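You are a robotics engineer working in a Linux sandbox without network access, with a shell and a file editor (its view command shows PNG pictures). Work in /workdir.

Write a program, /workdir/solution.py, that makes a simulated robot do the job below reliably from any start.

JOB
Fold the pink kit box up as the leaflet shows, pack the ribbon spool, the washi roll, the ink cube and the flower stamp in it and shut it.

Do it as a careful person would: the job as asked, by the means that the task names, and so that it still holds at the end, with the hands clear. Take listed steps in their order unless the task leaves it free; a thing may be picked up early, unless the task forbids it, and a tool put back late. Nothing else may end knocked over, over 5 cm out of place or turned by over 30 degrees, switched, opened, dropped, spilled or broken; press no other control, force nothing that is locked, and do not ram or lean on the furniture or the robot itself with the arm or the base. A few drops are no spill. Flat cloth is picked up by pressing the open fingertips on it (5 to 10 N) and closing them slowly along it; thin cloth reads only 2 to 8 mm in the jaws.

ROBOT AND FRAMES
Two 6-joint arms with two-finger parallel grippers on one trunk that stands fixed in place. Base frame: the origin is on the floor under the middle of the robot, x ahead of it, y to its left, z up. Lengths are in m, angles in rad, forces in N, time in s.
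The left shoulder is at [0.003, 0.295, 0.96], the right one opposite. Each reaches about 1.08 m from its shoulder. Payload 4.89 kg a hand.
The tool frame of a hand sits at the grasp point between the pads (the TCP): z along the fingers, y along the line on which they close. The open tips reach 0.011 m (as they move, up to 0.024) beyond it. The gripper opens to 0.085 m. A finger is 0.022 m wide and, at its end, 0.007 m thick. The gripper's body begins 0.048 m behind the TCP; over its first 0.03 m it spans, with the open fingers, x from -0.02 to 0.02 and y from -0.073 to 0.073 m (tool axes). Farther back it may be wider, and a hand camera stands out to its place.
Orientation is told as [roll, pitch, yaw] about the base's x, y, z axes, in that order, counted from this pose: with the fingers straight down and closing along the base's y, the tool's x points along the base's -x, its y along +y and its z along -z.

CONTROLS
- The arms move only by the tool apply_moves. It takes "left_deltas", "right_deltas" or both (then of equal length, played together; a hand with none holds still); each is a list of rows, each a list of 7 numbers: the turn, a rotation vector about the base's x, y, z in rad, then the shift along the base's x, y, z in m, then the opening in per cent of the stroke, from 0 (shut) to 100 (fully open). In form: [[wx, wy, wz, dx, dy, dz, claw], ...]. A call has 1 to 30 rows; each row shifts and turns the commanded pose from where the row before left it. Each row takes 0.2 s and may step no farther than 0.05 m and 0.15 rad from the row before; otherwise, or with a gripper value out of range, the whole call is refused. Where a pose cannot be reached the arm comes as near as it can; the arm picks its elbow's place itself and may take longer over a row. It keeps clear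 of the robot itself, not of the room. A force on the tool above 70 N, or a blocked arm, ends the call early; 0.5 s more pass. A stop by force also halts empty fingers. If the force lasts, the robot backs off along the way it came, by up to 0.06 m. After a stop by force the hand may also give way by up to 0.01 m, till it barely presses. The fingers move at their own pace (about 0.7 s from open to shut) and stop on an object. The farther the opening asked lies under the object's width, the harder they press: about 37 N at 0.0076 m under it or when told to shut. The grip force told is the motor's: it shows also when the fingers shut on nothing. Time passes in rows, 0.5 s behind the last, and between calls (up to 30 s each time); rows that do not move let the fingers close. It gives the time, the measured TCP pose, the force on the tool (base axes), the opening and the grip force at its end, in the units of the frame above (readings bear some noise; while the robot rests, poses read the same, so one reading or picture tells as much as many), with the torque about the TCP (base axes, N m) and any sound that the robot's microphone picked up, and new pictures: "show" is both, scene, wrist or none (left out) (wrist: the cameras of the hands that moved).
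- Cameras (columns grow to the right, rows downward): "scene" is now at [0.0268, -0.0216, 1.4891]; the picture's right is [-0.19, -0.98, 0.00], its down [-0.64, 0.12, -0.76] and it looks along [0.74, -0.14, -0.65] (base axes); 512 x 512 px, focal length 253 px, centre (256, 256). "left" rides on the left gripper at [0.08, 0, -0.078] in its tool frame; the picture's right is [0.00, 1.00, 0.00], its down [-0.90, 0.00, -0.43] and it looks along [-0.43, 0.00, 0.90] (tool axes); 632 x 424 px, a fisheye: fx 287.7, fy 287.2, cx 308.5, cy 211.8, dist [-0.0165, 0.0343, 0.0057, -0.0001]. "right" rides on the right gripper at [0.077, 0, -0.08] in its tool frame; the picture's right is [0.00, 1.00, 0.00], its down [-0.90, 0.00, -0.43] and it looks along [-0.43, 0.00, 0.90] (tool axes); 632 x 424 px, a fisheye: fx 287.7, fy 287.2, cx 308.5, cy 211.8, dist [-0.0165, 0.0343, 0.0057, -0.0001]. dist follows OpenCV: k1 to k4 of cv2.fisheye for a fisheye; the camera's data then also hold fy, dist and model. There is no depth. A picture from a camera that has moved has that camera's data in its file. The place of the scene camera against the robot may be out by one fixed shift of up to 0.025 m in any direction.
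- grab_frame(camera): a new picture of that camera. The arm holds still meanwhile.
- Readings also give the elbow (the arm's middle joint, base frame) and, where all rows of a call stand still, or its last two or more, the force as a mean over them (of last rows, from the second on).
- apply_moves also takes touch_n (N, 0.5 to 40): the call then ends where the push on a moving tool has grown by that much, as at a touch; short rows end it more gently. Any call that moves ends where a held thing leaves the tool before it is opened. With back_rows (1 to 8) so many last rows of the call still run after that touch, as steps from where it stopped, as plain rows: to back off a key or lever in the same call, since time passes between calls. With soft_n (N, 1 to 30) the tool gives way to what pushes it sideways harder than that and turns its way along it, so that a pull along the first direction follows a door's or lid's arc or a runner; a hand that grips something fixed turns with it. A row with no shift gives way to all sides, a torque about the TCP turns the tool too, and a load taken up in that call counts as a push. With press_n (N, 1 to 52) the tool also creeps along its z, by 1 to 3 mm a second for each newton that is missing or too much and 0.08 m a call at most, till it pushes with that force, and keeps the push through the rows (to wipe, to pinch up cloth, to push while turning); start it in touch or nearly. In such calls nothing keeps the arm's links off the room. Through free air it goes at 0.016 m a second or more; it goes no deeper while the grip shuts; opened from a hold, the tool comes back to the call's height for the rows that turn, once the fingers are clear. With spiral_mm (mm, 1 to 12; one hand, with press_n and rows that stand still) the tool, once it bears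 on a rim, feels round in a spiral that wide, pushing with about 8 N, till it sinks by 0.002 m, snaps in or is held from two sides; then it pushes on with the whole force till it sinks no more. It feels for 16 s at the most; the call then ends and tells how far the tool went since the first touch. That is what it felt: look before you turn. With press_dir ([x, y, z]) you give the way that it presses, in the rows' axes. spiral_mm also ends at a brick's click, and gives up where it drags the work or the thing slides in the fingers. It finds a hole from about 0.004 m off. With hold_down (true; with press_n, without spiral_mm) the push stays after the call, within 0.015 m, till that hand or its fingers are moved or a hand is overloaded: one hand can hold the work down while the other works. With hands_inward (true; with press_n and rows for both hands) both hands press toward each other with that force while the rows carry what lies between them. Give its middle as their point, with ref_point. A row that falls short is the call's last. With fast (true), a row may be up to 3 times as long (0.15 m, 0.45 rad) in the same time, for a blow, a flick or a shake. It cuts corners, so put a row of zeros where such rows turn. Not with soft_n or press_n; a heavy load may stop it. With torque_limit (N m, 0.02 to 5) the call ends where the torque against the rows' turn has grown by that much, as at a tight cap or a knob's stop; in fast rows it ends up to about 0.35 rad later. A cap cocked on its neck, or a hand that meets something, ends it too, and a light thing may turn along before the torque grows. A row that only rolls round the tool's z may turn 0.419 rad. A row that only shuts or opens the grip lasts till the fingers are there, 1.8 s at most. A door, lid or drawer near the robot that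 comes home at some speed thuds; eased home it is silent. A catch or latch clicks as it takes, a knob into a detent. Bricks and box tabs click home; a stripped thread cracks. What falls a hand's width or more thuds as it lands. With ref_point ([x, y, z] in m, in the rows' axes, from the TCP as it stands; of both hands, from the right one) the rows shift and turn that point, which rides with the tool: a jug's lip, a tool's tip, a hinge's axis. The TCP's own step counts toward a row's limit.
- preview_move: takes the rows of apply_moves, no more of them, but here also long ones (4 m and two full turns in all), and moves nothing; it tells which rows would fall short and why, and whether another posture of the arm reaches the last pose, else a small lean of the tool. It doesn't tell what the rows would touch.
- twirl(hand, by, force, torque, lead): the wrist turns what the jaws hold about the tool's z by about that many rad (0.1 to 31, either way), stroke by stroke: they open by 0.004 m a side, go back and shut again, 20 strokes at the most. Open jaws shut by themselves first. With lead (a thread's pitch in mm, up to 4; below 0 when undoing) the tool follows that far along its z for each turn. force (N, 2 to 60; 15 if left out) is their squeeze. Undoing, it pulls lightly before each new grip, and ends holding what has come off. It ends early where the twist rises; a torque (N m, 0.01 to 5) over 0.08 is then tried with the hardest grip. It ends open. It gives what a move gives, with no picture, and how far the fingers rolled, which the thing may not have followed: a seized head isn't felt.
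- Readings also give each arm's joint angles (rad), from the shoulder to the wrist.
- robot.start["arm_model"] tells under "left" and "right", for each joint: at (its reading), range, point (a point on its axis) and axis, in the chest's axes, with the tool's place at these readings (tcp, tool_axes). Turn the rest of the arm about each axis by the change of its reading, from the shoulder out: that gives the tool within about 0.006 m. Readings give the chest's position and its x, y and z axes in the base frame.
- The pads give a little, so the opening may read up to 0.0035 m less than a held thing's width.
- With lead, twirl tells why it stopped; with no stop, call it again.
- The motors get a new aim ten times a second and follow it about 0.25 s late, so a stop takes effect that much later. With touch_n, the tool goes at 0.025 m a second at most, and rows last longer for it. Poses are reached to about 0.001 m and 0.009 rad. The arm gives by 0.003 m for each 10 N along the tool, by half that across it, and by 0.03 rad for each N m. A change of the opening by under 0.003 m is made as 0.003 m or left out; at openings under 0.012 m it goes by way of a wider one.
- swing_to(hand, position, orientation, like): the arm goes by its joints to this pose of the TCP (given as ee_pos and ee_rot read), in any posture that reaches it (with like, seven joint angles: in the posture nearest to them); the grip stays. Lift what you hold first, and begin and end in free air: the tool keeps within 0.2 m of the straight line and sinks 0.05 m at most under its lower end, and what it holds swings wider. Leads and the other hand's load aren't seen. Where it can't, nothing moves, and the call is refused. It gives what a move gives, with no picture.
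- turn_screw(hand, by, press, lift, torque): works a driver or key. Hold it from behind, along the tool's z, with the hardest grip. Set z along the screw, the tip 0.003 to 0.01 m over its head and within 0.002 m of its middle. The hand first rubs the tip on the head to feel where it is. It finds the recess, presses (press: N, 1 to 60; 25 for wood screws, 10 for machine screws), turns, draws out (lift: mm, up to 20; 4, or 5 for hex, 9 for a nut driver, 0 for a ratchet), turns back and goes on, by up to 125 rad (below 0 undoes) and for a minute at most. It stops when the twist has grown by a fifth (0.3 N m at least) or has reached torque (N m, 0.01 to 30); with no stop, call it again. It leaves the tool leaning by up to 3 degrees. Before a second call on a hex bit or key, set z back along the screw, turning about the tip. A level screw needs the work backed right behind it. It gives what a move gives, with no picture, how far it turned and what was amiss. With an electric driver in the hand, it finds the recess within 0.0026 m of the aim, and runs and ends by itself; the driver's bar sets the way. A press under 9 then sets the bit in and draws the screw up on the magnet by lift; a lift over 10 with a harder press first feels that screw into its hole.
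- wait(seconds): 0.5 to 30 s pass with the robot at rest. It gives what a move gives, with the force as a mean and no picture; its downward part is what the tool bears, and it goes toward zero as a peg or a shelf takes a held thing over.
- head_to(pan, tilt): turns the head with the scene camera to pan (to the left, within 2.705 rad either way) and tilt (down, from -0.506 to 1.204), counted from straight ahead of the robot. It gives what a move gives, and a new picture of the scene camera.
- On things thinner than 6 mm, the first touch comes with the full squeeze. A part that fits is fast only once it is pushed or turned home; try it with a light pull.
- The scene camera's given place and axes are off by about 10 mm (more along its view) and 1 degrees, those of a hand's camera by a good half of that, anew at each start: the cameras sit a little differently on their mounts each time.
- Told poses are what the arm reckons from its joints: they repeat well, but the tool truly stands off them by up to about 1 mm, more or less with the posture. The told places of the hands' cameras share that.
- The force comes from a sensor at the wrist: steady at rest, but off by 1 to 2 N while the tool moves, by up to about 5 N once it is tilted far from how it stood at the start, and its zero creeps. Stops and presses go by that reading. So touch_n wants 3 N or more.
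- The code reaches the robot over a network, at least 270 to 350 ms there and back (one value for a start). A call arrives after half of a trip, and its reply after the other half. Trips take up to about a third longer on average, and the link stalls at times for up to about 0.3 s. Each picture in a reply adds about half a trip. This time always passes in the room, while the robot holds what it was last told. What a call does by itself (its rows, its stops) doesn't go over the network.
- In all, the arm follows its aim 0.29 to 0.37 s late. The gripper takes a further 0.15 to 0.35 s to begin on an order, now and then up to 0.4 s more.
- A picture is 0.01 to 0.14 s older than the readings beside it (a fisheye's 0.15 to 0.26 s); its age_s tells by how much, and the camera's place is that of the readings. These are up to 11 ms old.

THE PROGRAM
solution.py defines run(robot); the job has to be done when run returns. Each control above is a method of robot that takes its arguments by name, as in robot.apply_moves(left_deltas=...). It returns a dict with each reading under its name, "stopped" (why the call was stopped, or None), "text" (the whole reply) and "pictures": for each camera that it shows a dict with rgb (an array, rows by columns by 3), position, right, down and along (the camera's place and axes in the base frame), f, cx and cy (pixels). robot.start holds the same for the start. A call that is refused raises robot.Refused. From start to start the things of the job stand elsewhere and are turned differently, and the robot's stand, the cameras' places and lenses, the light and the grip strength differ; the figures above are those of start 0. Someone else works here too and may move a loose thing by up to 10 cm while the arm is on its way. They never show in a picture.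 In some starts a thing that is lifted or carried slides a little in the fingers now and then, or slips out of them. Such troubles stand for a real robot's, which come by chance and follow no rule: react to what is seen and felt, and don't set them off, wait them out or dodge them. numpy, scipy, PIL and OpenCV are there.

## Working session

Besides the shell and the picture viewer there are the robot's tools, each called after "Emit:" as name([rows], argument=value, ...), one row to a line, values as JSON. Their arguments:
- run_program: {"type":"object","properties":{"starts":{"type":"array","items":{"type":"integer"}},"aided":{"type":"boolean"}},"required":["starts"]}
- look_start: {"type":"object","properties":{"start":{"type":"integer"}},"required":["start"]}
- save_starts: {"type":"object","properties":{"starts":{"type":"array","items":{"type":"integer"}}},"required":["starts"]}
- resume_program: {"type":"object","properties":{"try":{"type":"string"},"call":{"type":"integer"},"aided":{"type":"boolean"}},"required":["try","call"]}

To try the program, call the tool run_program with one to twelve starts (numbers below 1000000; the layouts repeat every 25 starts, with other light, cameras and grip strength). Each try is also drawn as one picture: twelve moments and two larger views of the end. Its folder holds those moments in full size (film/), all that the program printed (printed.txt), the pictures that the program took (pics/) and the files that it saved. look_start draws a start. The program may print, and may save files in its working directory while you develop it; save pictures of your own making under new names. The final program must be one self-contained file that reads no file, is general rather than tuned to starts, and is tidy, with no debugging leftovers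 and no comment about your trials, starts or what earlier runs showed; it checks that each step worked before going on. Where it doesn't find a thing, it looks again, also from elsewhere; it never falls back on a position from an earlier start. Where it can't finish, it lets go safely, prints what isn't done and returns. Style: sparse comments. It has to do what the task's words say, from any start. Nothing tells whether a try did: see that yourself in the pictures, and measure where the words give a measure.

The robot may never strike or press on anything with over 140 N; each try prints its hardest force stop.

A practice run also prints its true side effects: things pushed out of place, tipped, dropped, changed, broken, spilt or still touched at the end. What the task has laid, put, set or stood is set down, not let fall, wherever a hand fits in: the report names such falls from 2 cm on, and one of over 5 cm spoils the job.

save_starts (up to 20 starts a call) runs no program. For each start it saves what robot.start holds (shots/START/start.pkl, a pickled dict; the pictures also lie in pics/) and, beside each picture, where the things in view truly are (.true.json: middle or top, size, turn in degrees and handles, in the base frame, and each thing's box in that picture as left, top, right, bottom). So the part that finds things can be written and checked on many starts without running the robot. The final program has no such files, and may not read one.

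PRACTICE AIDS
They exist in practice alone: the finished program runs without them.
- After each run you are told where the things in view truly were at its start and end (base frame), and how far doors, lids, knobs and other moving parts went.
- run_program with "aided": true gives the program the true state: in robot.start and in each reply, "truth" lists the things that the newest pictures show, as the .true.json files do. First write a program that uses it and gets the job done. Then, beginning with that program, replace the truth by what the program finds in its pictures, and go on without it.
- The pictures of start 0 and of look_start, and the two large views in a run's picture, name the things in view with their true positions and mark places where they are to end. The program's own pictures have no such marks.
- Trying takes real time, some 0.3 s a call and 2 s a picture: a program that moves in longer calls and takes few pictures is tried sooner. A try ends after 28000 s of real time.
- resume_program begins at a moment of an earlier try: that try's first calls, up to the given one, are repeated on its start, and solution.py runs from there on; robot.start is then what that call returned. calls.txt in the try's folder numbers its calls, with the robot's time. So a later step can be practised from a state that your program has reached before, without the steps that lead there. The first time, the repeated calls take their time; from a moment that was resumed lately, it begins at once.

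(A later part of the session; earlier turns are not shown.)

```bash
cd /workdir && cat src/25_vision.py src/30_motion.py src/90_dev.py; cat src/00* 2>/dev/null
```

```text
# ---------------------------------------------------------------- pictures

PINK = 0.07
MOUNT_PLAY = {"scene": [0.02] * 3 + [0.02] * 3, "left": [0.012] * 3 + [0.006] * 3, "right": [0.012] * 3 + [0.006] * 3}


class View:
    """A picture with its camera; `mounts` holds each camera's error of turn and place, in its own axes."""

    def __init__(self, name, picture, mounts):
        self.name, self.picture, self.mounts = name, picture, mounts
        self.told = np.array([picture["right"], picture["down"], picture["along"]], float).T
        self.focal = np.array([picture["f"], picture.get("fy", picture["f"])], float)
        self.centre = np.array([picture["cx"], picture["cy"]], float)
        self.lens = np.array(picture["dist"], float) if picture.get("model") == "fisheye" else None
        self.rgb = cv2.GaussianBlur(np.asarray(picture["rgb"], np.float32), (0, 0), 0.8)
        red, green, blue = cv2.split(self.rgb)
        self.light, self.magenta = red + green + blue, red - 2 * green + blue
        self.red, self.yellow = (red - green) / (self.light + 45), (green - blue) / (self.light + 45)
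        self.pink = np.minimum(self.red - 2 * self.yellow, 2 * self.red)
        self.card = ((self.pink > PINK) & (self.light > 90)).astype(np.float32)
        self.wood = ((self.pink < -0.02) & (self.red > 0.02) & (self.light > 120)).astype(np.float32)

    @property
    def eye(self):
        return self.picture["position"] + self.told @ self.mounts[self.name][3:]

    @property
    def axes(self):
        return self.told @ turn(self.mounts[self.name][:3], 1.0)

    def project(self, points):
        seen = (np.asarray(points) - self.eye) @ self.axes
        if self.lens is None:
            return self.centre + self.focal * seen[..., :2] / np.maximum(seen[..., 2:], 1e-3)
        size = np.linalg.norm(seen[..., :2], axis=-1, keepdims=True) + 1e-12
        angle = np.arctan2(size, seen[..., 2:])
        bent = angle * np.polyval([*self.lens[::-1], 1.0], np.minimum(angle, 1.5) ** 2)
        return self.centre + self.focal * bent * seen[..., :2] / size

    def rays(self, pixels):
        flat = (np.asarray(pixels, float) - self.centre) / self.focal
        if self.lens is None:
            return np.c_[flat, np.ones(len(flat))] @ self.axes.T
        bent = angle = np.linalg.norm(flat, axis=1) + 1e-12
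        for _ in range(8):
            angle = bent / np.polyval([*self.lens[::-1], 1.0], np.minimum(angle, 1.5) ** 2)
        return np.c_[flat * (np.sin(angle) / bent)[:, None], np.cos(angle)] @ self.axes.T

    def on_level(self, rays, z):
        return self.eye + rays * ((z - self.eye[2]) / np.minimum(rays[:, 2:], -1e-3))

    def read(self, channel, pixels):
        return ndimage.map_coordinates(channel, [pixels[..., 1], pixels[..., 0]], order=1)

    def from_above(self, channel, middle, size, pitch):
        """The channel as it lies on the level of `middle`; rows run along x, columns along y."""
        steps = (np.arange(size) - (size - 1) / 2) * pitch
        grid = np.stack([*np.meshgrid(steps, steps, indexing="ij"), np.zeros((size, size))], axis=-1) + middle
        return cv2.remap(channel, self.project(grid).astype(np.float32), None, cv2.INTER_LINEAR)


def search_box(view, box, yaws, span, pitch=0.005):
    """The best match of the box's outline, at any of the yaws and up to `span` from its believed place."""
    size = 2 * int(0.4 / pitch) + 1
    wide = size + 2 * int(span / pitch)
    card, wood = (view.from_above(channel, box.place, wide, pitch) for channel in (view.card, view.wood))
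    frames, best = panel_frames(box.folds), (-np.inf, box)
    for yaw in yaws:
        trial, shape = Box(box.place, yaw), np.zeros((size, size), np.uint8)
        for name, (rotation, shift) in frames.items():
            corners = trial.world([rotation @ [x, y, HALF] + shift for x, y in PANELS[name][3]])
            cells = (view.on_level(corners - view.eye, box.place[2]) - box.place)[:, 1::-1] / pitch + size // 2
            cv2.fillConvexPoly(shape, np.round(np.clip(cells, -999, 999) * 16).astype(np.int32), 1, shift=4)
        border = cv2.dilate(shape, np.ones((9, 9), np.uint8)) - shape
        match = (cv2.matchTemplate(card - 2 * wood, shape.astype(np.float32), cv2.TM_CCORR)
                 - 1.5 * cv2.matchTemplate(card, border.astype(np.float32), cv2.TM_CCORR)) * pitch**2
        if match.max() > best[0]:
            step = (np.array(np.unravel_index(match.argmax(), match.shape)) - len(match) // 2) * pitch
            best = (match.max(), Box(box.place + [*step, 0], yaw, box.folds))
    return best


def outline(view, box):
    """The places where the card should border on something else: panel, point on it, pixel, outward normal."""
    names, points, placed = [], [], []
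    for name, (rotation, shift) in panel_frames(box.folds).items():
        rim = RIMS[name]
        face = np.full(len(rim), CARD if (box.local(view.eye) - shift) @ rotation[:, 2] > HALF else 0.0)
        names += [name] * len(rim)
        points.append(np.c_[rim[:, :2], face])
        placed.append([np.c_[rim[:, :2] + step, face] @ rotation.T + shift
                       for step in (0, rim[:, 2:], rim[:, :1:-1] * [1, -1])])
    pixels, outward, onward = view.project(box.world(np.concatenate(placed, axis=1)))
    normals = (onward - pixels)[:, ::-1] * [1, -1]
    normals *= (np.sign(np.sum(normals * (outward - pixels), axis=1)) / (np.linalg.norm(normals, axis=1) + 1e-9))[:, None]
    height, width = view.light.shape
    keep = np.flatnonzero((pixels > 10).all(1) & (pixels < [width - 10, height - 10]).all(1)
                          & (np.linalg.norm(pixels - view.centre, axis=1) < 300))
    for step in (3, 8):
        keep = keep[~box.hides(view.eye, view.rays(pixels[keep] + step * normals[keep]))]
    return [names[i] for i in keep], np.vstack(points)[keep], pixels[keep], normals[keep]


def edges(view, box, reach):
    """Like outline, but with the pixels moved to the nearest edge of the pink; those without one are left out."""
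    names, points, pixels, normals = outline(view, box)
    steps = np.arange(-reach - 6, reach + 6.1, 0.5)
    lines = pixels[:, None] + steps[:, None] * normals[:, None]
    magenta, pink, light = (view.read(channel, lines) for channel in (view.magenta, view.pink, view.light))
    at = np.arange(12, len(steps) - 12)
    fall = magenta[:, :-4] - magenta[:, 4:]
    before, here, after = fall[:, at - 3], fall[:, at - 2], fall[:, at - 1]
    good = ((here >= before) & (here > after) & (pink[:, at - 6] > PINK) & (pink[:, at + 7] < PINK)
            & (here > 0.25 * magenta[:, at - 6]) & (light[:, at + 12] > 0.45 * light[:, at - 6]))
    offsets = steps[at] + 0.25 * (before - after) / np.minimum(before - 2 * here + after, -1e-6)
    keep = np.flatnonzero(good.any(1))
    offset = offsets[keep, np.where(good, abs(offsets), 1e9)[keep].argmin(1)]
    return [names[i] for i in keep], points[keep], pixels[keep] + offset[:, None] * normals[keep], normals[keep]


def fit_box(views, box, reaches=(14, 6, 3), level=None, calibrate=False):
    """Fits place and folds, the table's level within `level` and the mounts if asked. Also gives the doubt in mm."""
    creases = [name for name, angle in box.folds.items() if angle]
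    cameras = sorted({view.name for view in views}) if calibrate else []
    mounts = views[0].mounts
    prior = np.r_[box.place, box.yaw, [box.folds[name] for name in creases], np.zeros(6 * len(cameras))]
    play = np.r_[0.05, 0.05, level or 1e-5, 0.3, [3.0] * len(creases), np.ravel([MOUNT_PLAY[name] for name in cameras])]
    guess = np.r_[np.zeros(4 + len(creases)), np.ravel([mounts[name] / MOUNT_PLAY[name] for name in cameras])]

    def unpack(guess):
        values = prior + play * guess
        mounts.update(zip(cameras, values[4 + len(creases):].reshape(-1, 6)))
        return Box(values[:3], values[3], zip(creases, values[4:]))

    def misfit(guess, found):
        trial = unpack(guess)
        frames = panel_frames(trial.folds)
        rotations, shifts = (np.array(part) for part in zip(*frames.values()))
        errors = []
        for view, (panels, points, pixels, normals) in zip(views, found):
            placed = np.einsum("nij,nj->ni", rotations[panels], points) + shifts[panels]
            errors.append(np.sum((view.project(trial.world(placed)) - pixels) * normals, axis=1))
        return np.concatenate(errors)

    for reach in reaches:
        found = [edges(view, unpack(guess), reach) for view in views]
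        found = [(np.array([list(PANELS).index(name) for name in names], int), *rest) for names, *rest in found]
        for _ in range(4):
            errors = misfit(guess, found)
            slopes = np.array([misfit(guess + step, found) - errors for step in 1e-3 * np.eye(len(guess))]).T / 1e-3
            weights = 0.15 / (1 + (errors / (0.3 * reach)) ** 2)
            spread = np.linalg.inv(slopes.T * weights @ slopes + np.eye(len(guess)))
            guess = guess - spread @ (slopes.T * weights @ errors + guess)
    sigma = np.sqrt(np.diag(spread)) * play
    FIT.update(n=len(errors), rms=np.sqrt(np.mean(errors**2)) if len(errors) else 9, sigma=sigma)
    return unpack(guess), math.hypot(sigma[0], sigma[1], 0.1 * sigma[3]) / MM


def discord(view, box):
    """The share of the expected outline that has bare table inside it or card outside it."""
    _, _, pixels, normals = outline(view, box)
    inside, outside = pixels - 4 * normals, pixels + 4 * normals
    covered = box.hides(view.eye, view.rays(inside))
    wrong = (covered & (view.read(view.wood, inside) > 0.5)) | (view.read(view.card, outside) > 0.5)
    right = (view.read(view.card, inside) > 0.5) & (view.read(view.wood, outside) > 0.5)
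    return (wrong.sum() + 3) / (wrong.sum() + right.sum() + 3)


def likeliest_folds(view, box, choices):
    """Of several sets of folds, the one that fits the picture best; the first wins a tie."""
    trials = [box.folded(choice) for choice in choices]
    points = np.unique(np.vstack([trial.points() for trial in trials]).round(), axis=0)
    rays = box.world(points) - view.eye
    pixels = view.project(box.world(points))
    card, wood = view.read(view.card, pixels) > 0.5, view.read(view.wood, pixels) > 0.5
    faults = np.array([(wood & trial.hides(view.eye, rays, -2)).sum() + (card & ~trial.hides(view.eye, rays, 2)).sum()
                       for trial in trials])
    FIT.update(faults=faults)
    return choices[np.flatnonzero(faults <= 1.1 * faults.min() + 6)[0]]

# ---------------------------------------------------------------- moving the hands

class Failed(Exception):
    pass


def between(a, b, share):
    spin = Rotation.from_matrix(b[1] @ a[1].T).as_rotvec()
    return a[0] + share * (b[0] - a[0]), turn(spin, share) @ a[1], b[2]


def angle_between(a, b):
    return math.acos(min(max((np.sum(a[1] * b[1]) - 1) / 2, -1), 1))


def shifted(pose, step, width=None):
    return pose[0] + step, pose[1], pose[2] if width is None else width


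def backed(pose, distance, width=None):
    return shifted(pose, -distance * pose[1][:, 2], width)


def shoulder(hand):
    return SHOULDER * [1, 1 if hand == "left" else -1, 1]


def ease(hand, pose):
    """Room left to the arm's limits, scaled like a clearance in m; negative when out of reach."""
    posture = arm_posture(hand, pose[0], pose[1])
    if posture is None:
        return -1.0
    joints, spare, _ = posture
    return min(1.5 * (spare - 0.003), 0.15 * min((joints - JOINT_LOW).min(), (JOINT_HIGH - joints).min()) - 0.006)


class Arms:
    def __init__(self, robot):
        self.robot = robot
        self.state = dict(robot.start)
        self.aim = {hand: self.measured(hand) for hand in HANDS}

    def call(self, name, **arguments):
        reply = getattr(self.robot, name)(**arguments)
        self.state.update(reply)
        return reply

    def measured(self, hand):
        axes = Rotation.from_euler("xyz", self.state[hand + "_ee_rot"]).as_matrix() @ DOWN
        return np.array(self.state[hand + "_ee_pos"]), axes, min(self.opening(hand), 85.0)

    def opening(self, hand):
        return self.state[hand + "_gripper_width"] / MM

    def force(self, hand):
        return np.array(self.state[hand + "_wrist_force"])

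    def balls(self, hand):
        return body_balls(hand, *self.aim[hand])

    def steps(self, hand, way, pace):
        """Cuts a list of poses into steps of at most `pace` mm."""
        poses = []
        for a, b in zip([self.aim[hand]] + list(way), way):
            count = int(np.ceil(max(np.linalg.norm(b[0] - a[0]) / MM / pace, angle_between(a, b) / 0.13, 1e-3)))
            poses += [between(a, b, (i + 1) / count) for i in range(count)]
        return poses

    def rows(self, hand, poses):
        return [[*Rotation.from_matrix(b[1] @ a[1].T).as_rotvec().tolist(), *(b[0] - a[0]).tolist(),
                 float(np.clip(b[2] / 0.85, 0, 100))] for a, b in zip([self.aim[hand]] + poses, poses)]

    def move(self, hand, way, pace=45.0, show="none", carrying=False, **options):
        """Runs one hand through the poses; gives the reason if it was stopped on the way."""
        poses = self.steps(hand, way, pace)
        while poses:
            batch, poses = poses[:30], poses[30:]
            stopped = self.call("apply_moves", **{hand + "_deltas": self.rows(hand, batch)},
                                show="none" if poses else show, **options)["stopped"]
            self.aim[hand] = batch[-1]
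            if stopped or "press_n" in options:
                self.aim[hand] = self.measured(hand)[:2] + (batch[-1][2],)
            if stopped and "left the tool" in stopped and not carrying:
                row = int(re.search(r"row (\d+)", stopped).group(1))
                poses = self.steps(hand, batch[min(row, len(batch) - 1):] + poses, pace)
            elif stopped:
                return stopped

    def route(self, hand, goal, obstacles, floor, margin):
        """A way through free air: out of the present pose, across, and into the goal."""
        start = self.aim[hand]
        (yaw0, lean0), (yaw1, lean1) = yaw_and_lean(start[1]), yaw_and_lean(goal[1])
        roll = arm_posture(hand, *goal[:2])[0][5] - arm_posture(hand, *start[:2])[0][5]
        roll *= 1 if hand == "left" else -1
        spin = roll + wrap(yaw1 - yaw0 - roll)
        other = self.balls(OTHER[hand])

        def room(pose):
            if ease(hand, pose) < -0.002:
                return -1.0
            balls = body_balls(hand, *pose)
            return min(gap(balls, other) - margin, gap(balls, obstacles))

        if gap(body_balls(hand, *goal), other) < margin:
            return None
        need = min(0.012, room(start) - 0.003, room(goal) - 0.003)
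        inward = unit((shoulder(hand) - (start[0] + goal[0]) / 2) * [1, 1, 0])
        best, best_room = None, -0.004
        for height, bow, axial in [(h, b, a) for b in (0.0, 0.08, 0.18) for h in (0.06, 0.11, 0.17, 0.25)
                                   for a in (False, True)]:
            ends = []
            for point, axes, _ in (start, goal):
                up = -axes[:, 2] if axial else Z
                ends.append(point + up * max(floor + height - point[2], 0) / max(up[2], 0.5))
            count = int(max(np.linalg.norm(ends[1] - ends[0]) + 2 * bow, 0.01) / 0.04 + 1)
            count = max(count, int(np.hypot(spin, np.linalg.norm(lean1 - lean0)) / 0.125) + 1)
            way = [(ends[0] + s * (ends[1] - ends[0]) + inward * bow * np.sin(np.pi * s),
                    attitude(yaw0 + s * spin, lean0 + s * (lean1 - lean0)), goal[2] if s else start[2])
                   for s in np.linspace(0, 1, count + 1)] + [goal]
            probes = [between(start, way[0], s) for s in (0.25, 0.5, 0.75)] + way[:-1]
            probes += [between(way[-2], goal, s) for s in (0.25, 0.5, 0.75)]
            least = 1.0
            for pose in probes:
                least = min(least, room(pose))
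                if least <= best_room:
                    break
            if least >= max(need, best_room):
                return way
            if least > best_room:
                best, best_room = way, least
        return best


import os, re, builtins, traceback, time as _time
np.set_printoptions(suppress=True, linewidth=200)
_m = re.search(r'start(\d+)', os.getcwd()); START = int(_m.group(1)) if _m else -1
_log = open('log.txt', 'w')
def LOG(*a):
    builtins.print(*a, file=_log); _log.flush()
SHOW = 'wrist'; STEPWISE = False; WAIT = 0
TRUTH = {}; NCALL = [0]
_SHORT = {'left side': 'Ls', 'right side': 'Rs', 'left front ear': 'Lfe', 'right front ear': 'Rfe', 'left back ear': 'Lbe', 'right back ear': 'Rbe', 'front wall': 'fr', 'wall top': 'top', 'inner wall': 'in', 'back wall': 'bk', 'lid': 'lid', 'lid flap': 'flap', 'left lid wing': 'Lw', 'right lid wing': 'Rw'}
def _truth(r):
    t = r.get('truth') or []
    t = t['things'] if isinstance(t, dict) else t
    return {x['name']: x for x in t}
_call = Arms.call
def _logged(self, name, **k):
    r = _call(self, name, **k); NCALL[0] += 1
    self.fresh = _truth(r) if r.get('pictures') else {}
    TRUTH.update(self.fresh)
    for kk in r:
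        if 'sound' in kk and r[kk]: LOG('   SOUND', r[kk])
    if r.get('stopped'): LOG('   STOP', r['stopped'][:90])
    for l in r.get('text', '').split('\n'):
        if re.search('sound|heard|click|thud|short|clear of', l): LOG('   TXT', l[:150])
    return r
Arms.call = _logged
def REP(job, hand, tag):
    a = job.arms; b = job.box; m = a.measured(hand)
    fr = getattr(a, 'fresh', {})
    ang = ' '.join('%s=%.0f' % (_SHORT.get(k[13:], k[13:]), v['now']) for k, v in fr.items() if k.startswith('pink kit') and abs(v.get('now', 0)) > 0.5)
    B = fr.get('pink kit box'); d = ''
    if B: d = 'box %s %.0f t%s' % (b.local(B['centre']).round(1), np.degrees(wrap(rad(B['yaw']) - b.yaw)), B.get('tilt'))
    LOG('#%d t%.0f %s %s tcp%s e%s F%s w%.0f |' % (NCALL[0], a.state['time'], hand[0], tag, b.local(m[0]).round(), ((m[0] - a.aim[hand][0]) @ turn(Z, b.yaw) / MM).round(1), (a.force(hand) @ turn(Z, b.yaw)).round(1), a.opening(hand)), ang, d)
def true_box(job):
    B = TRUTH['pink kit box']
    folds = job.box.folds if job.box else {}
    job.box = Box(B['centre'][:2] + [0.74], rad(B['yaw'])); job.box.folds = folds
import pickle
FRONT_FORCE = 12
def SAVE(job, tag):
    d = {k: v for k, v in job.__dict__.items() if k not in ('arms', 'box', 'eyes')}
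    pickle.dump((NCALL[0], d, job.box.__dict__, job.arms.aim, TRUTH), open('ck_%s.pkl' % tag, 'wb'))
    LOG('CHECKPOINT', tag, NCALL[0])
def LOAD(job, run, tag):
    NCALL[0], d, b, job.arms.aim, t = pickle.load(open('/workdir/runs/%s/ck_%s.pkl' % (run, tag), 'rb'))
    job.__dict__.update(d); job.box = Box([0, 0, 0], 0); job.box.__dict__.update(b); TRUTH.update(t)
def run(robot):
    TRUTH.update(_truth(robot.start))
    job = Job(robot)
    try: experiment(job)
    except Exception: LOG(traceback.format_exc())
```

```bash
cd /workdir && cat src/40_job.py; cat ex/f5.py; cat ex/f6.py
```

```text
# ---------------------------------------------------------------- the job

def ring(degrees):
    return np.cos(rad(degrees)), np.sin(rad(degrees))


def finger_yaw(direction, finger):
    """The tool yaw that puts this finger (-1, 1) on the side of the given direction."""
    return np.arctan2(-finger * direction[0], finger * direction[1])


class Job:
    def __init__(self, robot):
        self.arms = Arms(robot)
        self.box = None
        self.holder = None

    # -- getting about

    def park(self, hand):
        side = 1 if hand == "left" else -1
        yaw, _ = yaw_and_lean(self.arms.aim[hand][1])
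        point = np.array([0.55, 0.3 * side, 0.95])
        goals = [(point, attitude(yaw + a), self.arms.aim[hand][2]) for a in (0, 0.6, -0.6)]
        self.travel(hand, max(goals, key=lambda goal: min(ease(hand, goal), 0.02)), make_room=False)

    def travel(self, hand, goal, make_room=True, show="none"):
        if self.holder == hand:
            self.release()
        way = self.arms.route(hand, goal, self.box.balls(), self.box.place[2],
                              0.025 if make_room and self.holder is None else 0.0)
        if way is None and make_room and self.holder is None:
            self.park(OTHER[hand])
            return self.travel(hand, goal, False, show)
        if way is None:
            raise Failed(f"no free way for the {hand} hand")
        stopped = self.arms.move(hand, way, show=show)
        if stopped:
            raise Failed(f"the {hand} hand was stopped on its way: {stopped}")
        self.arms.aim[hand] = self.arms.measured(hand)[:2] + (goal[2],)

    def hold_options(self, hand, spots, card):
        """Ways to stand the shut fingers on the spots, each with its clearance, pose and balls."""
        options = []
        for spot in spots:
            near = card[np.linalg.norm(card[:, :3] - self.box.world(spot), axis=1) > 0.025]
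            twists = [0, 180] if spot[2] > CARD else [0, 180, 40, -40, 140, -140]
            for bearing, size, twist in itertools.product(rad(range(0, 360, 30)), (0.3, 0.55, 0.8), rad(twists)):
                lean = heading(bearing)
                middle = spot + 11 * abs(np.cos(twist)) * (Z * np.sin(size) - lean * np.cos(size))
                pose = self.box.pose(middle + 2 * Z, bearing + twist, size * lean[:2])
                score = min(ease(hand, pose), ease(hand, shifted(pose, 0.04 * Z)))
                if score > 0:
                    balls = body_balls(hand, *pose)
                    far = np.linalg.norm(balls[:, :3] - pose[0], axis=1) > 0.06
                    low = (balls[far, 2] - balls[far, 3]).min() - self.box.place[2] - 0.015
                    options.append((min(score, low, gap(balls, near) - 0.002), spot, pose, balls))
        return [option for option in options if option[0] > 0]

    def fence_options(self, hand, card):
        """Ways to stand the open fingers against the outside of the front wall."""
        options = []
        for yaw, slant in itertools.product(rad([90, 270]), (0.6,)):
            front = Y * np.cos(slant) + Z * np.sin(slant)
            pose = self.box.pose(np.array([0, -68.5, 38]) - 11 * front, yaw, (0, -slant), 85.0)
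            score = min(ease(hand, pose), ease(hand, backed(pose, 0.05)))
            if score > 0:
                balls = body_balls(hand, *pose)
                options.append((min(score, gap(balls, card[card[:, 2] > self.box.place[2] + 0.07])), "fence", pose, balls))
        return [option for option in options if option[0] > 0]

    def arrange(self, works, spots, states):
        """Picks a working hand and path, and has the other hand hold the card down clear of them."""
        card = np.unique(np.vstack([self.box.balls(state) for state in [{}] + states]).round(4), axis=0)
        spots = [spot if spot == "fence" else (*spot, CARD)[:3] for spot in spots]
        holds, plans = {}, []
        for hand, cost, path, data in works:
            score = min(0.02, min(ease(hand, pose) for pose in path))
            if score > 0 and np.abs(np.diff([arm_posture(hand, *pose[:2])[0][5] for pose in path])).max() < np.pi:
                plans.append((score, hand, cost, path, data))
        best = (-1.0, None)
        for score, hand, cost, path, data in sorted(plans, key=lambda plan: plan[2] - plan[0]):
            if score - cost <= best[0]:
                break
            other = OTHER[hand]
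            swept = np.vstack([body_balls(hand, *pose) for pose in path])
            if other not in holds:
                holds[other] = self.fence_options(other, card) if "fence" in spots else self.hold_options(other, spots, card)
            options = holds[other]
            if self.holder == other and self.held_at in spots:
                balls, own = self.arms.balls(other), 0.02
                if self.held_at == "fence":
                    own = gap(balls, card[card[:, 2] > self.box.place[2] + 0.055])
                else:
                    own = gap(balls, card[np.linalg.norm(card[:, :3] - self.box.world(self.held_at), axis=1) > 0.025]) + 0.004
                options = [(own, self.held_at, None, balls)] + options
            for own, spot, pose, balls in options:
                change = cost if pose is None else cost + 0.008 + 0.001 * angle_between(pose, self.arms.aim[other])
                if min(own, score) - change > best[0]:
                    room = min(own, score, gap(balls, swept) - 0.006)
                    if room > 0 and room - change > best[0]:
                        best = (room - change, hand, data, spot, pose)
        if best[1] is None:
            raise Failed("the hands cannot both get at the card")
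        _, hand, data, spot, hold = best
        LOG('plan', hand, data, round(best[0], 4), spot, hold and (self.box.local(hold[0]).round(), round(yaw_and_lean(hold[1])[0], 2), yaw_and_lean(hold[1])[1].round(2)))
        if hold is not None:
            (self.set_fence if spot == "fence" else self.hold_down)(OTHER[hand], hold)
            self.held_at = spot
        return hand, data

    def press_way(self, hand):
        """Down and a little towards the arm, whose give would otherwise drive the tips outward."""
        return unit(-Z - 0.2 * unit((self.arms.aim[hand][0] - shoulder(hand)) * [1, 1, 0]))

    def hold_down(self, hand, pose, force=28):
        self.release()
        self.travel(hand, shifted(pose, 0.004 * Z))
        self.arms.move(hand, [self.arms.aim[hand]] * 8, press_n=force, hold_down=True,
                       press_dir=self.press_way(hand).tolist())
        REP(self, hand, 'hold')
        self.holder = hand

    def set_fence(self, hand, pose):
        self.release()
        self.travel(hand, backed(pose, 0.03))
        self.arms.move(hand, [pose], pace=10)
        REP(self, hand, 'fence')
        self.holder = hand

    def release(self):
        hand, self.holder = self.holder, None
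        if hand and self.held_at == "fence":
            self.arms.move(hand, [backed(self.arms.aim[hand], 0.04)], pace=10)
        elif hand:
            self.arms.move(hand, [shifted(self.arms.aim[hand], -0.028 * self.press_way(hand))], pace=14)
            self.arms.aim[hand] = self.arms.measured(hand)[:2] + (0.0,)

    # -- folding

    def edge_pose(self, crease, out, finger, reach, height, width=60.0):
        """One finger outside a panel, the tip of its pad `reach` out from the crease and `height` up."""
        return self.box.pose(crease + out * reach + Z * height, finger_yaw(out, finger), 0.09 * out[:2], width, finger)

    def lift_edge(self, hand, at, length, force, angle, curl=0.0):
        """Presses a pad on the edge of a flat panel and takes the panel up by friction."""
        arms = self.arms
        self.travel(hand, at(length + 6, 5))
        arms.move(hand, [at(length + 6, -4)], pace=0.7, touch_n=3)
        level = (arms.measured(hand)[0] - at(length + 6, 0)[0])[2] / MM - 0.6
        REP(self, hand, 'touch %.1f' % level)
        out = unit(at(1, 0)[0] - at(0, 0)[0])
        free, reach, push = arms.force(hand) @ out, length, 0.0
        for _ in range(5):
            reach -= min(5.0, (force - push) / 2.2)
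            arms.move(hand, [at(reach, level)], pace=3)
            push = arms.force(hand) @ out - free
            REP(self, hand, 'in')
            if push > force - 1.5:
                break
        radius = length - force / 2.2
        arc = []
        for a in np.degrees(np.r_[np.arange(1.7, 30, 1.7), np.arange(32, rad(angle) * radius, 3.5)] / radius):
            (c, s), chord = ring(a), radius - curl * a / angle
            arc.append(at(reach - radius + chord * c, level + (chord + 1) * s))
        arms.move(hand, arc, pace=9, show=SHOW)
        REP(self, hand, 'arc')
        return level

    def crease(self, name, stations, length, spots, peak, dwell):
        """Folds a flat panel right over, so that it springs back upright."""
        _, (x, y), out, _ = PANELS[name]
        along = np.abs(np.cross(out, Z))
        radius = 0.6 * length

        def fold_over(at):
            return [at(radius * c + HALF * s, HALF + radius * s - HALF * c) for c, s in map(ring, np.linspace(90, peak, 5))]

        works = []
        for hand in HANDS:
            for finger in (-1, 1):
                for rank, station in enumerate(stations):
                    point = np.array([x, y, 0.0]) + along * station
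                    at = lambda r, z, p=point, f=finger: self.edge_pose(p, out, f, r, z)
                    path = [at(length + 6, 0), at(length + 6, 70), at(0, 45), at(-radius, 4), at(-radius, 70)]
                    works.append((hand, 0.001 * rank, path, (point, finger)))
        hand, (point, finger) = self.arrange(works, spots, [{name: a} for a in (90, 130, 170)])
        at = lambda r, z: self.edge_pose(point, out, finger, r, z)
        self.lift_edge(hand, at, length, 12, 65)
        for pose in fold_over(at)[::2] if STEPWISE else []:
            self.arms.move(hand, [pose], pace=8, show=SHOW); REP(self, hand, 'over')
        if not STEPWISE:
            self.arms.move(hand, fold_over(at), pace=8, show=SHOW); REP(self, hand, 'over')
        for t in dwell: self.arms.call('wait', seconds=t); REP(self, hand, 'waited')
        back = [at((radius + 3) * c + 4 * s, 4 + (radius + 3) * s) for c, s in map(ring, np.linspace(peak - 10, 80, 4))]
        self.arms.move(hand, back + [at(22, 36), at(22, 62)], pace=15, show=SHOW); REP(self, hand, 'free')
        self.box.folds[name] = 90

    def fold_ear(self, name, spots, peak=152, dwell=8):
        """Takes an ear between the jaws as in a fork and turns it round its crease."""
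        kind, side = name
        end = -1 if kind == "front ear" else 1
        hinge = np.array([81.6 * side, 63.4 * end, 0.0])

        def at(angle, yaw, width=6.0, height=24.0, outward=0.0):
            c, s = ring(angle)
            point = hinge + [side * (outward - 38 * s), end * 38 * c, height]
            return self.box.pose(point, yaw + side * end * rad(angle), width=width)

        works = [(hand, 0.0, [at(0, yaw, 44, 24, 6), at(0, yaw, 44, 65, 6)] + [at(a, yaw) for a in np.linspace(0, peak, 8)], yaw)
                 for hand in HANDS for yaw in rad([90, 270])]
        hand, yaw = self.arrange(works, spots, [{name: a} for a in (45, 90, 135)])
        arms = self.arms
        self.travel(hand, at(0, yaw, 44, 65, 6))
        arms.move(hand, [at(0, yaw, 44, 24, 6)] + [at(0, yaw)] * 5, pace=25, show=SHOW); REP(self, hand, 'fork')
        arms.move(hand, [at(a, yaw) for a in range(7, 92, 7)], show=SHOW); REP(self, hand, 'ear90')
        arms.move(hand, [at(a, yaw) for a in np.linspace(97, peak, 9)], show=SHOW); REP(self, hand, 'peak')
        if dwell: arms.call("wait", seconds=dwell)
        arms.move(hand, [at(a, yaw) for a in np.linspace(peak, 90, 10)] + [at(88, yaw, 22)] * 3 + [at(88, yaw, 22, 75)], pace=25, show=SHOW); REP(self, hand, 'free')
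        self.box.folds[name] = 85

    def roll_front(self, spots):
        """Raises the front wall, rolls its upper half over the ears and pinches the tabs home."""
        arms = self.arms
        crease, length = np.array([0, -66.6, 0]), 102.4

        def straddle(finger, y, z, width=32.0):
            return self.box.pose((0, y, z), finger_yaw(-Y, finger), width=width, finger=-finger)

        works = []
        for hand in HANDS:
            for finger in (-1, 1):
                path = [self.edge_pose(crease, -Y, finger, r, z) for r, z in ((length + 6, 0), (50, 80), (0, 115))]
                path += [straddle(finger, y, z) for y, z in ((-170, 55), (-41, 80), (-41, 14))]
                works.append((hand, 0.0, path, finger))
        hand, finger = self.arrange(works, spots, [{"front": 90, "top": a, "inner": a} for a in (20, 45, 65)])
        at = lambda r, z: self.edge_pose(crease, -Y, finger, r, z)
        self.lift_edge(hand, at, length, FRONT_FORCE, 60, CURL)
        arms.move(hand, [at(25, 86), at(-8, 84)], pace=10, show=SHOW); REP(self, hand, 'up')
        arms.move(hand, [at(40, 80), at(95, 62), at(95, 95)], pace=20, show=SHOW); REP(self, hand, 'free')
        on = lambda y, z, w=32.0: straddle(finger, y, z, w)
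        arms.move(hand, [on(-178, 100), on(-178, 45)], pace=30)
        arms.move(hand, [on(-155, 48), on(-125, 70), on(-100, 79), on(-78, 80)], pace=10, show=SHOW); REP(self, hand, 'up2')
        arms.move(hand, [on(-62, 76), on(-50, 67), on(-42, 57), on(-41, 50), on(-41, 25), on(-38, 10), on(-38, 4.5)], pace=5, show=SHOW); REP(self, hand, 'down')
        for w in (26, 20, 15):
            arms.move(hand, [on(-68.5 + w, 4.5, w)] * 3)
        middle = lambda z, width=0.0: self.box.pose((0, -63.3, z), finger_yaw(-Y, finger), width=width)
        arms.move(hand, [middle(4.5)] * 3, show=SHOW); REP(self, hand, 'pinch')
        arms.move(hand, [middle(6, 24)] * 4 + [middle(60, 24)] + [middle(60)] * 4 + [middle(53)], pace=15)
        arms.move(hand, [middle(35)], pace=3, show=SHOW); REP(self, hand, 'pressed')
        arms.move(hand, [middle(75)], pace=10, show=SHOW); REP(self, hand, 'free')
        self.box.folds.update(front=90, top=90, inner=90)

    def lid_pose(self, folds, point, yaw, lean, width, finger=0):
        """A tool pose given on the flat lid, carried along as back wall and lid are folded."""
        rotation, shift = panel_frames({"back": folds[0], "lid": folds[1]})["lid"]
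        axes = turn(Z, self.box.yaw) @ rotation @ attitude(yaw, lean)
        tip = np.array([0, finger * width / 2, tip_depth(width)]) * MM
        return self.box.world(rotation @ point + shift) - axes @ tip, axes, width

    def sweep_pose(self, back, lid, push, sink=0.0):
        """The shut fingers behind the lid's far edge, or on its outside once it leans forward."""
        yaw, slant = push
        rotation, shift = panel_frames({"back": back, "lid": lid})["lid"]
        face, along = -rotation[:, 2], rotation[:, 1]
        shaft, front = Y * np.sin(slant) + Z * np.cos(slant), Z * np.sin(slant) - Y * np.cos(slant)
        corner = rotation @ [0, 237.6, -sink] + shift - 16 * (shaft if face @ shaft < 0 else along)
        return self.box.pose(corner - 11 * front, yaw, (0, slant))

    def raise_back(self, spots):
        """Lifts the lid off the table by a wing, then sweeps the back wall upright from behind."""
        arms = self.arms

        def at(angle, grip, width=0.0, away=0.0):
            side, yaw, slant = grip
            return self.lid_pose((angle, angle / 9), np.array([77 * side, 176, 18]) + away * (Y * np.sin(slant) + Z * np.cos(slant)),
                                 yaw, (0, slant), width)

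        works = [(hand, 0.0, [at(0, grip, 40, 50)] + [at(a, grip, 40) for a in (0, 30, 55)] + [at(30, grip, 40, 50)], grip)
                 for hand in HANDS for grip in itertools.product((-1, 1), rad([90, 270]), rad([30, 45]))]
        hand, grip = self.arrange(works, spots, [{"back": a} for a in (30, 55)])
        self.travel(hand, at(0, grip, 40, 50))
        arms.move(hand, [at(0, grip, 40)] + [at(0, grip)] * 5, pace=20); REP(self, hand, 'grip')
        arms.move(hand, [at(a, grip) for a in range(5, 56, 5)], show=SHOW); REP(self, hand, '55')
        arms.call("wait", seconds=4)
        arms.move(hand, [at(a, grip) for a in np.linspace(50, 30, 4)] + [at(30, grip, 40)] * 3 + [at(30, grip, 40, 50)], show=SHOW); REP(self, hand, 'free')
        self.box.folds.update(back=28, lid=0)
        angles = ((14, 0), (26, 0), (38, 0), (50, 1), (62, 3), (74, 6), (84, 12), (89, 20), (90, 30))
        works = [(hand, 0.0, [self.sweep_pose(*a, push) for a in angles], push)
                 for hand in HANDS for push in itertools.product(rad([90, 270]), (0.5, 0.7))]
        hand, push = self.arrange(works, spots + [(0, -63.3, 51)], [{"back": 90, "lid": a} for a in (0, 15, 30)])
        way = [self.sweep_pose(*a, push) for a in angles]
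        self.travel(hand, shifted(way[0], self.box.world(20 * Y) - self.box.place))
        arms.move(hand, way, pace=12, show=SHOW); REP(self, hand, 'swept')
        arms.call("wait", seconds=7)
        arms.move(hand, way[-2:2:-1], pace=15, show=SHOW); REP(self, hand, 'back')
        self.box.folds.update(back=54, lid=15)

    def straddle_pose(self, finger, back, lid, reach=None):
        """One open finger on the lid; without `reach` the other one stands against the back wall."""
        c, s = ring(back + lid - 90)
        slant = min(rad(180 - back - lid) + np.arcsin((16.6 * s - 1.9 * c + HALF) / 85), rad(46))
        if reach is None:
            return self.box.pose((0, 68.5, 33), finger_yaw(-Y, finger), (0, slant), 85.0, -finger)
        rotation, shift = panel_frames({"back": back, "lid": lid})["lid"]
        thickness = max(0.0, 7 * np.cos(slant + rad(back + lid - 90)))
        point = rotation @ [0, 114.7 + reach, -thickness] + shift
        return self.box.pose(point, finger_yaw(-Y, finger), (0, slant), 85.0, finger)

    def shut_lid(self):
        """Sweeps the lid over from behind, tucks the flap in with the other hand and presses the lid home."""
        arms, at = self.arms, self.straddle_pose
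        sweep = ((48, 5, 108), (58, 12, 108), (68, 18, 104), (78, 24, 98), (85, 30, 92), (89, 38, 82), (89, 47, 73),
                 (90, 55), (90, 62))
        works = [(hand, 0.0, [at(finger, *a) for a in sweep + ((90, 90),)], finger) for hand in HANDS for finger in (-1, 1)]
        hand, finger = self.arrange(works, ["fence"], [{"back": 89, "lid": a} for a in (0, 30, 50)])
        way = [at(finger, *a) for a in sweep]
        self.travel(hand, shifted(way[0], self.box.world(20 * Y) - self.box.place))
        for i in range(0, 9, 3):
            arms.move(hand, way[i:i + 3], pace=10, show=SHOW); REP(self, hand, 'shutting')
        other = self.holder
        fence = arms.aim[other]

        def tuck(lid, flap, down=26.0):
            rotation, shift = panel_frames({"back": 89.5, "lid": lid, "flap": flap})["flap"]
            corner = rotation @ [0, 237.6 + down, 0] + shift
            return self.box.world(corner) - self.box.world([0, -68.5, 38]) + fence[0], fence[1], fence[2]

        first = tuck(62, TUCK - 15)
        arms.move(other, [shifted(fence, self.box.world(-32 * Y + 8 * Z) - self.box.place), shifted(first, self.box.world(-16 * Y) - self.box.place)], pace=12, show=SHOW); REP(self, other, 'lifted')
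        arms.move(other, [tuck(62, a) for a in np.linspace(TUCK - 15, 104, 5)], pace=6, show=SHOW); REP(self, other, 'tucked')
        for lid, flap, down in ((66, 104, 26), (70, 103, 23), (75, 101, 14)):
            a, b = arms.rows(hand, [at(finger, 90, lid)]), arms.rows(other, [tuck(lid, flap, down)])
            arms.call("apply_moves", **{hand + "_deltas": a, other + "_deltas": b}, show=SHOW)
            arms.aim[hand], arms.aim[other] = at(finger, 90, lid), tuck(lid, flap, down)
            REP(self, hand, 'both')
        arms.move(hand, [at(finger, 90, 77.5)], show=SHOW); REP(self, hand, 'shutting')
        self.release()
        for lid in (84, 90, 94):
            arms.move(hand, [at(finger, 90, lid)], pace=3, show=SHOW); REP(self, hand, 'shutting')
        SAVE(self, 'pressed')
        arms.call("wait", seconds=5)
        for z in (8, 25, 110):
            arms.move(hand, [shifted(at(finger, 90, 90), self.box.world(z * Z + 4 * Y) - self.box.place)], pace=10, show=SHOW); REP(self, hand, 'off')
        for _ in range(3):
            arms.call("wait", seconds=25); arms.call("grab_frame", camera=hand); REP(self, hand, 'later')

def experiment(job):
    global FRONT_FORCE, CURL, TUCK, SHOW
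    def look(): job.arms.call('grab_frame',camera='scene'); true_box(job)
    true_box(job); SHOW='none'
    base=[(0,50),(0,-50),(0,0)]
    job.crease(("side",-1),(0,-30,30),WALL,base,148,[7])
    job.crease(("side",1),(0,-30,30),WALL,base,150,[7])
    look()
    spots=[(0,100),(0,150),(0,200),(0,-100),(0,-140)]
    for k in ("front ear","back ear"):
        for s in (-1,1): job.fold_ear((k,s),spots,dwell=5)
    look(); SAVE(job,'ears'); SHOW='wrist'
    FRONT_FORCE,CURL,fl,TUCK,wing={12:(9,9,166,0,160),37:(10,9,158,88,160),62:(8,9,140,78,160),87:(11,9,110,60,160)}[START]
    job.roll_front([(0,45),(0,25),(0,10),(0,0)])
    look(); SAVE(job,'front'); SHOW='none'
    if TRUTH['pink kit box inner wall']['now']<80 and not os.getcwd().startswith('/tmp'): return
    lid=[(0,125),(0,160),(0,225),(-30,130),(30,130)]
    for s in (-1,1): job.crease(("wing",s),(195,),40,lid,wing,[6]); look()
    SAVE(job,'wings')
    job.crease("flap",(0,-40,40),39.4,lid,fl,[6])
    look(); SAVE(job,'lid'); SHOW='wrist'
    job.raise_back([(x,y) for x in (-45,0,45) for y in (-20,-8,10)])
    look(); SAVE(job,'back'); SHOW='both'
    job.shut_lid()


def experiment(job):
    global TUCK, SHOW
    LOAD(job,'022_start%d'%START,'back'); SHOW='both'
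    TUCK={62:78,87:60}[START]
    job.shut_lid()
```

```bash
cd /workdir && cat fake.py tv.py mk.sh lg.sh cam.py mont.py; ls shots/0 shots/0/pics; ls runs; cat shots/0/pics/*scene*.true.json | head -150
```

```text
"""Kinematic stand-in for the robot: checks that a plan runs through."""
import sys,os,pickle,json,numpy as np
from scipy.spatial.transform import Rotation
class Fake:
    class Refused(Exception): pass
    def __init__(s,n,G):
        s.G=G; s.start=pickle.load(open(f'/workdir/shots/{n%25}/start.pkl','rb'))
        T={}
        for c in ('scene','left','right'):
            for t in json.load(open(f'/workdir/shots/{n%25}/pics/000_{c}.true.json'))['things']: T[t['name']]=t
        s.start['truth']=list(T.values()); s.st=dict(s.start); s.st['pictures']={}; s.st['text']=''
    def apply_moves(s,left_deltas=None,right_deltas=None,show='none',**k):
        s.st['stopped']=None
        for h,rows in (('left',left_deltas),('right',right_deltas)):
            if not rows: continue
            p=np.array(s.st[h+'_ee_pos']); R=Rotation.from_euler('xyz',s.st[h+'_ee_rot'])
            assert len(rows)<=30
            for r in rows:
                assert np.linalg.norm(r[:3])<=.15 and np.linalg.norm(r[3:6])<=.05,r
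                p=p+r[3:6]; R=Rotation.from_rotvec(r[:3])*R
                if s.G['ease'](h,(p,R.as_matrix()@s.G['DOWN']))<-0.0045: s.G['LOG']('   FAKE unreachable',h,p.round(3))
            if 'touch_n' in k: p=p+[0,0,0.004]; s.st['stopped']='touch'
            if 'press_n' in k: p=p-[0,0,0.005]
            s.st[h+'_wrist_force']=[0,0,k.get('press_n',0)]
            s.st[h+'_ee_pos']=list(p); s.st[h+'_ee_rot']=list(R.as_euler('xyz')); s.st[h+'_gripper_width']=rows[-1][6]*0.00085
            n=len(rows)
        s.st['time']+=n*0.2+0.9
        return dict(s.st)
    def wait(s,seconds): s.st['time']+=seconds; return dict(s.st)
    def grab_frame(s,camera): return dict(s.st)
if __name__=='__main__':
    for n in map(int,sys.argv[1:]):
        d=f'/tmp/fake_start{n}'; os.makedirs(d,exist_ok=True); os.chdir(d)
        G={}; exec(compile(open('/workdir/solution.py').read(),'solution.py','exec'),G)
        G['run'](Fake(n,G))
import numpy as np,pickle,json,time,sys,cam,glob
G={'FIT':{}}
for f in ('10_kin','20_card','25_vision'): exec(compile(open(f'src/{f}.py').read(),f,'exec'),G)
globals().update(G)
def truth(n):
    T={}
    for c in ('scene','left','right'):
        for t in json.load(open(f'shots/{n}/pics/000_{c}.true.json'))['things']: T[t['name']]=t
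    return T
def draw(view,box,reach=3):
    im=np.ascontiguousarray(view.picture['rgb'][:,:,::-1]); im=cv2.resize(im,None,fx=2,fy=2,interpolation=cv2.INTER_CUBIC)
    for p in outline(view,box)[2]: cv2.circle(im,tuple(np.round((p+.25)*2*8).astype(int)),8,(255,0,0),-1,shift=3)
    for p in edges(view,box,reach)[2]: cv2.circle(im,tuple(np.round((p+.25)*2*8).astype(int)),8,(0,255,0),-1,shift=3)
    return im
#!/bin/bash
cd /workdir; cat src/*.py ex/$1.py > solution.py
#!/bin/bash
# lg.sh run from-pattern [to-pattern] [sed-expr]
awk "/$2/{f=1} f; f&&/${3:-@@@}/{exit}" /workdir/runs/$1/log.txt | grep -v 'STOP stopped in row.*as much' | sed -E "${4:-s/@@@//}; s/ +/ /g; s/\[ /[/g; s/\. / /g; s/\.\]/]/g" | cut -c1-190
import numpy as np, cv2, json, pickle
def rays(p,uv):
    uv=np.atleast_2d(np.asarray(uv,float))
    if p.get('model')=='fisheye':
        K=np.array([[p['f'],0,p['cx']],[0,p['fy'],p['cy']],[0,0,1]])
        n=cv2.fisheye.undistortPoints(uv[None],K,np.array(p['dist'],float))[0]
    else: n=(uv-[p['cx'],p['cy']])/p['f']
    return n[:,:1]*np.array(p['right'])+n[:,1:]*np.array(p['down'])+np.array(p['along'])
def onplane(p,uv,z):
    r=rays(p,uv); o=np.array(p['position']); return o+r*((z-o[2])/r[:,2:])
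def project(p,P):
    d=np.asarray(P,float)-np.array(p['position'])
    x,y,z=d@np.array(p['right']),d@np.array(p['down']),d@np.array(p['along'])
    if p.get('model')=='fisheye':
        r=np.hypot(x,y)+1e-12; t=np.arctan2(r,z); k=p['dist']
        td=t*(1+k[0]*t**2+k[1]*t**4+k[2]*t**6+k[3]*t**8)
        return np.stack([p['cx']+p['f']*td*x/r,p['cy']+p['fy']*td*y/r],-1)
    return np.stack([p['cx']+p['f']*x/z,p['cy']+p['f']*y/z],-1)
def load(path):
    p=json.load(open(path[:-4]+'.json')); p['rgb']=cv2.imread(path)[:,:,::-1].copy(); return p
import sys,cv2,numpy as np
out,cols,scale=sys.argv[1],int(sys.argv[2]),float(sys.argv[3]); ims=[]
for f in sys.argv[4:]:
    im=cv2.imread(f); im=cv2.resize(im,None,fx=scale,fy=scale,interpolation=cv2.INTER_AREA if scale<1 else cv2.INTER_CUBIC)
    cv2.putText(im,'/'.join(f.split('/')[-3::2])[-26:],(3,14),0,0.45,(0,255,255),1); ims.append(im)
h=max(i.shape[0] for i in ims); w=max(i.shape[1] for i in ims)
ims=[np.pad(i,((0,h-i.shape[0]),(0,w-i.shape[1]),(0,0))) for i in ims]
while len(ims)%cols: ims.append(ims[0]*0)
cv2.imwrite(out,np.vstack([np.hstack(ims[i:i+cols]) for i in range(0,len(ims),cols)]))
shots/0:
pics
start.pkl

shots/0/pics:
000_left.json
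000_left.png
000_left.true.json
000_right.json
000_right.png
000_right.true.json
000_scene.json
000_scene.png
000_scene.true.json
003_start10
004_start10
005_start10
006_start10
006_start12
006_start20
006_start9
007_start10
007_start12
007_start20
007_start9
008_start1
008_start26
009_start1
009_start26
010_start10
010_start12
010_start37
011_start12
011_start16
011_start9
012_start12
012_start9
013_start12
013_start16
013_start9
014_start12
014_start37
014_start9
015_start37
016_start37
017_start37
018_start112
018_start12
018_start137
018_start37
018_start62
018_start87
019_start12
020_start12
021_start12
022_start12
022_start37
022_start62
022_start87
023_start62
{"time_s": 0.0, "things": [{"name": "pink kit box", "centre": [0.78, -0.091, 0.741], "size": [0.163, 0.133, 0.003], "yaw": -40.0, "tilt": 0, "foot_top_z": [0.74, 0.743], "box": [220, 264, 268, 300]}, {"name": "ribbon spool", "centre": [0.92, -0.47, 0.754], "size": [0.042, 0.042, 0.02], "yaw": -133.0, "tilt": 0, "foot_top_z": [0.744, 0.764], "box": [316, 242, 326, 251]}, {"name": "pink kit box inside", "top": [0.781, -0.09, 0.743], "size": [0.136, 0.096], "yaw": -40.0}, {"name": "washi roll", "centre": [0.866, -0.523, 0.752], "size": [0.042, 0.042, 0.016], "yaw": -133.0, "tilt": 0, "foot_top_z": [0.744, 0.76], "box": [331, 249, 341, 257]}, {"name": "ink cube", "centre": [0.86, -0.409, 0.754], "size": [0.034, 0.034, 0.02], "yaw": -138.0, "tilt": 0, "foot_top_z": [0.744, 0.764], "box": [307, 252, 318, 261]}, {"name": "flower stamp", "centre": [0.807, -0.46, 0.754], "size": [0.042, 0.03, 0.02], "yaw": -138.0, "tilt": 0, "foot_top_z": [0.744, 0.764], "box": [322, 258, 335, 268]}, {"name": "pink kit box left side", "centre": [0.698, -0.024, 0.741], "moves": "turns", "axis": [0.64, 0.77, 0.0], "pivot": [0.717, -0.039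, 0.741], "now": -0.0, "shut_open": [90.0, 0.0], "box": [214, 288, 248, 309]}, {"name": "pink kit box inner wall", "centre": [0.687, -0.203, 0.741], "handles": [[0.677, -0.215, 0.741]], "moves": "turns", "axis": [-0.77, 0.64, 0.0], "pivot": [0.702, -0.185, 0.741], "now": 0.0, "shut_open": [90.0, 0.0], "box": [262, 279, 290, 310]}, {"name": "pink kit box left front ear", "centre": [0.64, -0.095, 0.741], "handles": [[0.633, -0.119, 0.741]], "moves": "turns", "axis": [-0.77, 0.64, 0.0], "pivot": [0.658, -0.072, 0.741], "now": -0.0, "shut_open": [90.0, 0.0], "box": [242, 301, 262, 313]}, {"name": "pink kit box left back ear", "centre": [0.756, 0.045, 0.741], "handles": [[0.777, 0.055, 0.741]], "moves": "turns", "axis": [0.77, -0.64, 0.0], "pivot": [0.738, 0.025, 0.741], "now": 0.0, "shut_open": [90.0, 0.0], "box": [204, 284, 220, 296]}, {"name": "pink kit box wall top", "centre": [0.705, -0.182, 0.741], "moves": "turns", "axis": [-0.77, 0.64, 0.0], "pivot": [0.707, -0.18, 0.741], "now": -0.0, "shut_open": [90.0, 0.0], "box": [261, 278, 280, 305]}, {"name": "pink kit box front wall", "centre": [0.722, -0.161, 0.741], "moves": "turns", "axis": [-0.77, 0.64, 0.0], "pivot": [0.737, -0.143, 0.741], "now": -0.0, "shut_open": [90.0, 0.0], "box": [249, 274, 279, 305]}, {"name": "pink kit box left lid wing", "centre": [0.821, 0.107, 0.741], "handles": [[0.817, 0.125, 0.741]], "moves": "turns", "axis": [0.64, 0.77, 0.0], "pivot": [0.833, 0.094, 0.741], "now": 0.0, "shut_open": [90.0, 0.0], "box": [185, 273, 210, 285]}, {"name": "pink kit box right front ear", "centre": [0.802, -0.23, 0.741], "handles": [[0.784, -0.245, 0.741]], "moves": "turns", "axis": [-0.77, 0.64, 0.0], "pivot": [0.821, -0.208, 0.741], "now": -0.0, "shut_open": [90.0, 0.0], "box": [269, 267, 284, 278]}, {"name": "pink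 kit box back wall", "centre": [0.838, -0.021, 0.741], "moves": "turns", "axis": [0.77, -0.64, 0.0], "pivot": [0.822, -0.04, 0.741], "now": -0.0, "shut_open": [90.0, 0.0], "box": [210, 260, 241, 288]}, {"name": "goods tray", "centre": [0.863, -0.466, 0.746], "size": [0.17, 0.19, 0.012], "yaw": -136.0, "tilt": 0, "foot_top_z": [0.74, 0.752], "box": [298, 239, 350, 275]}]}
```

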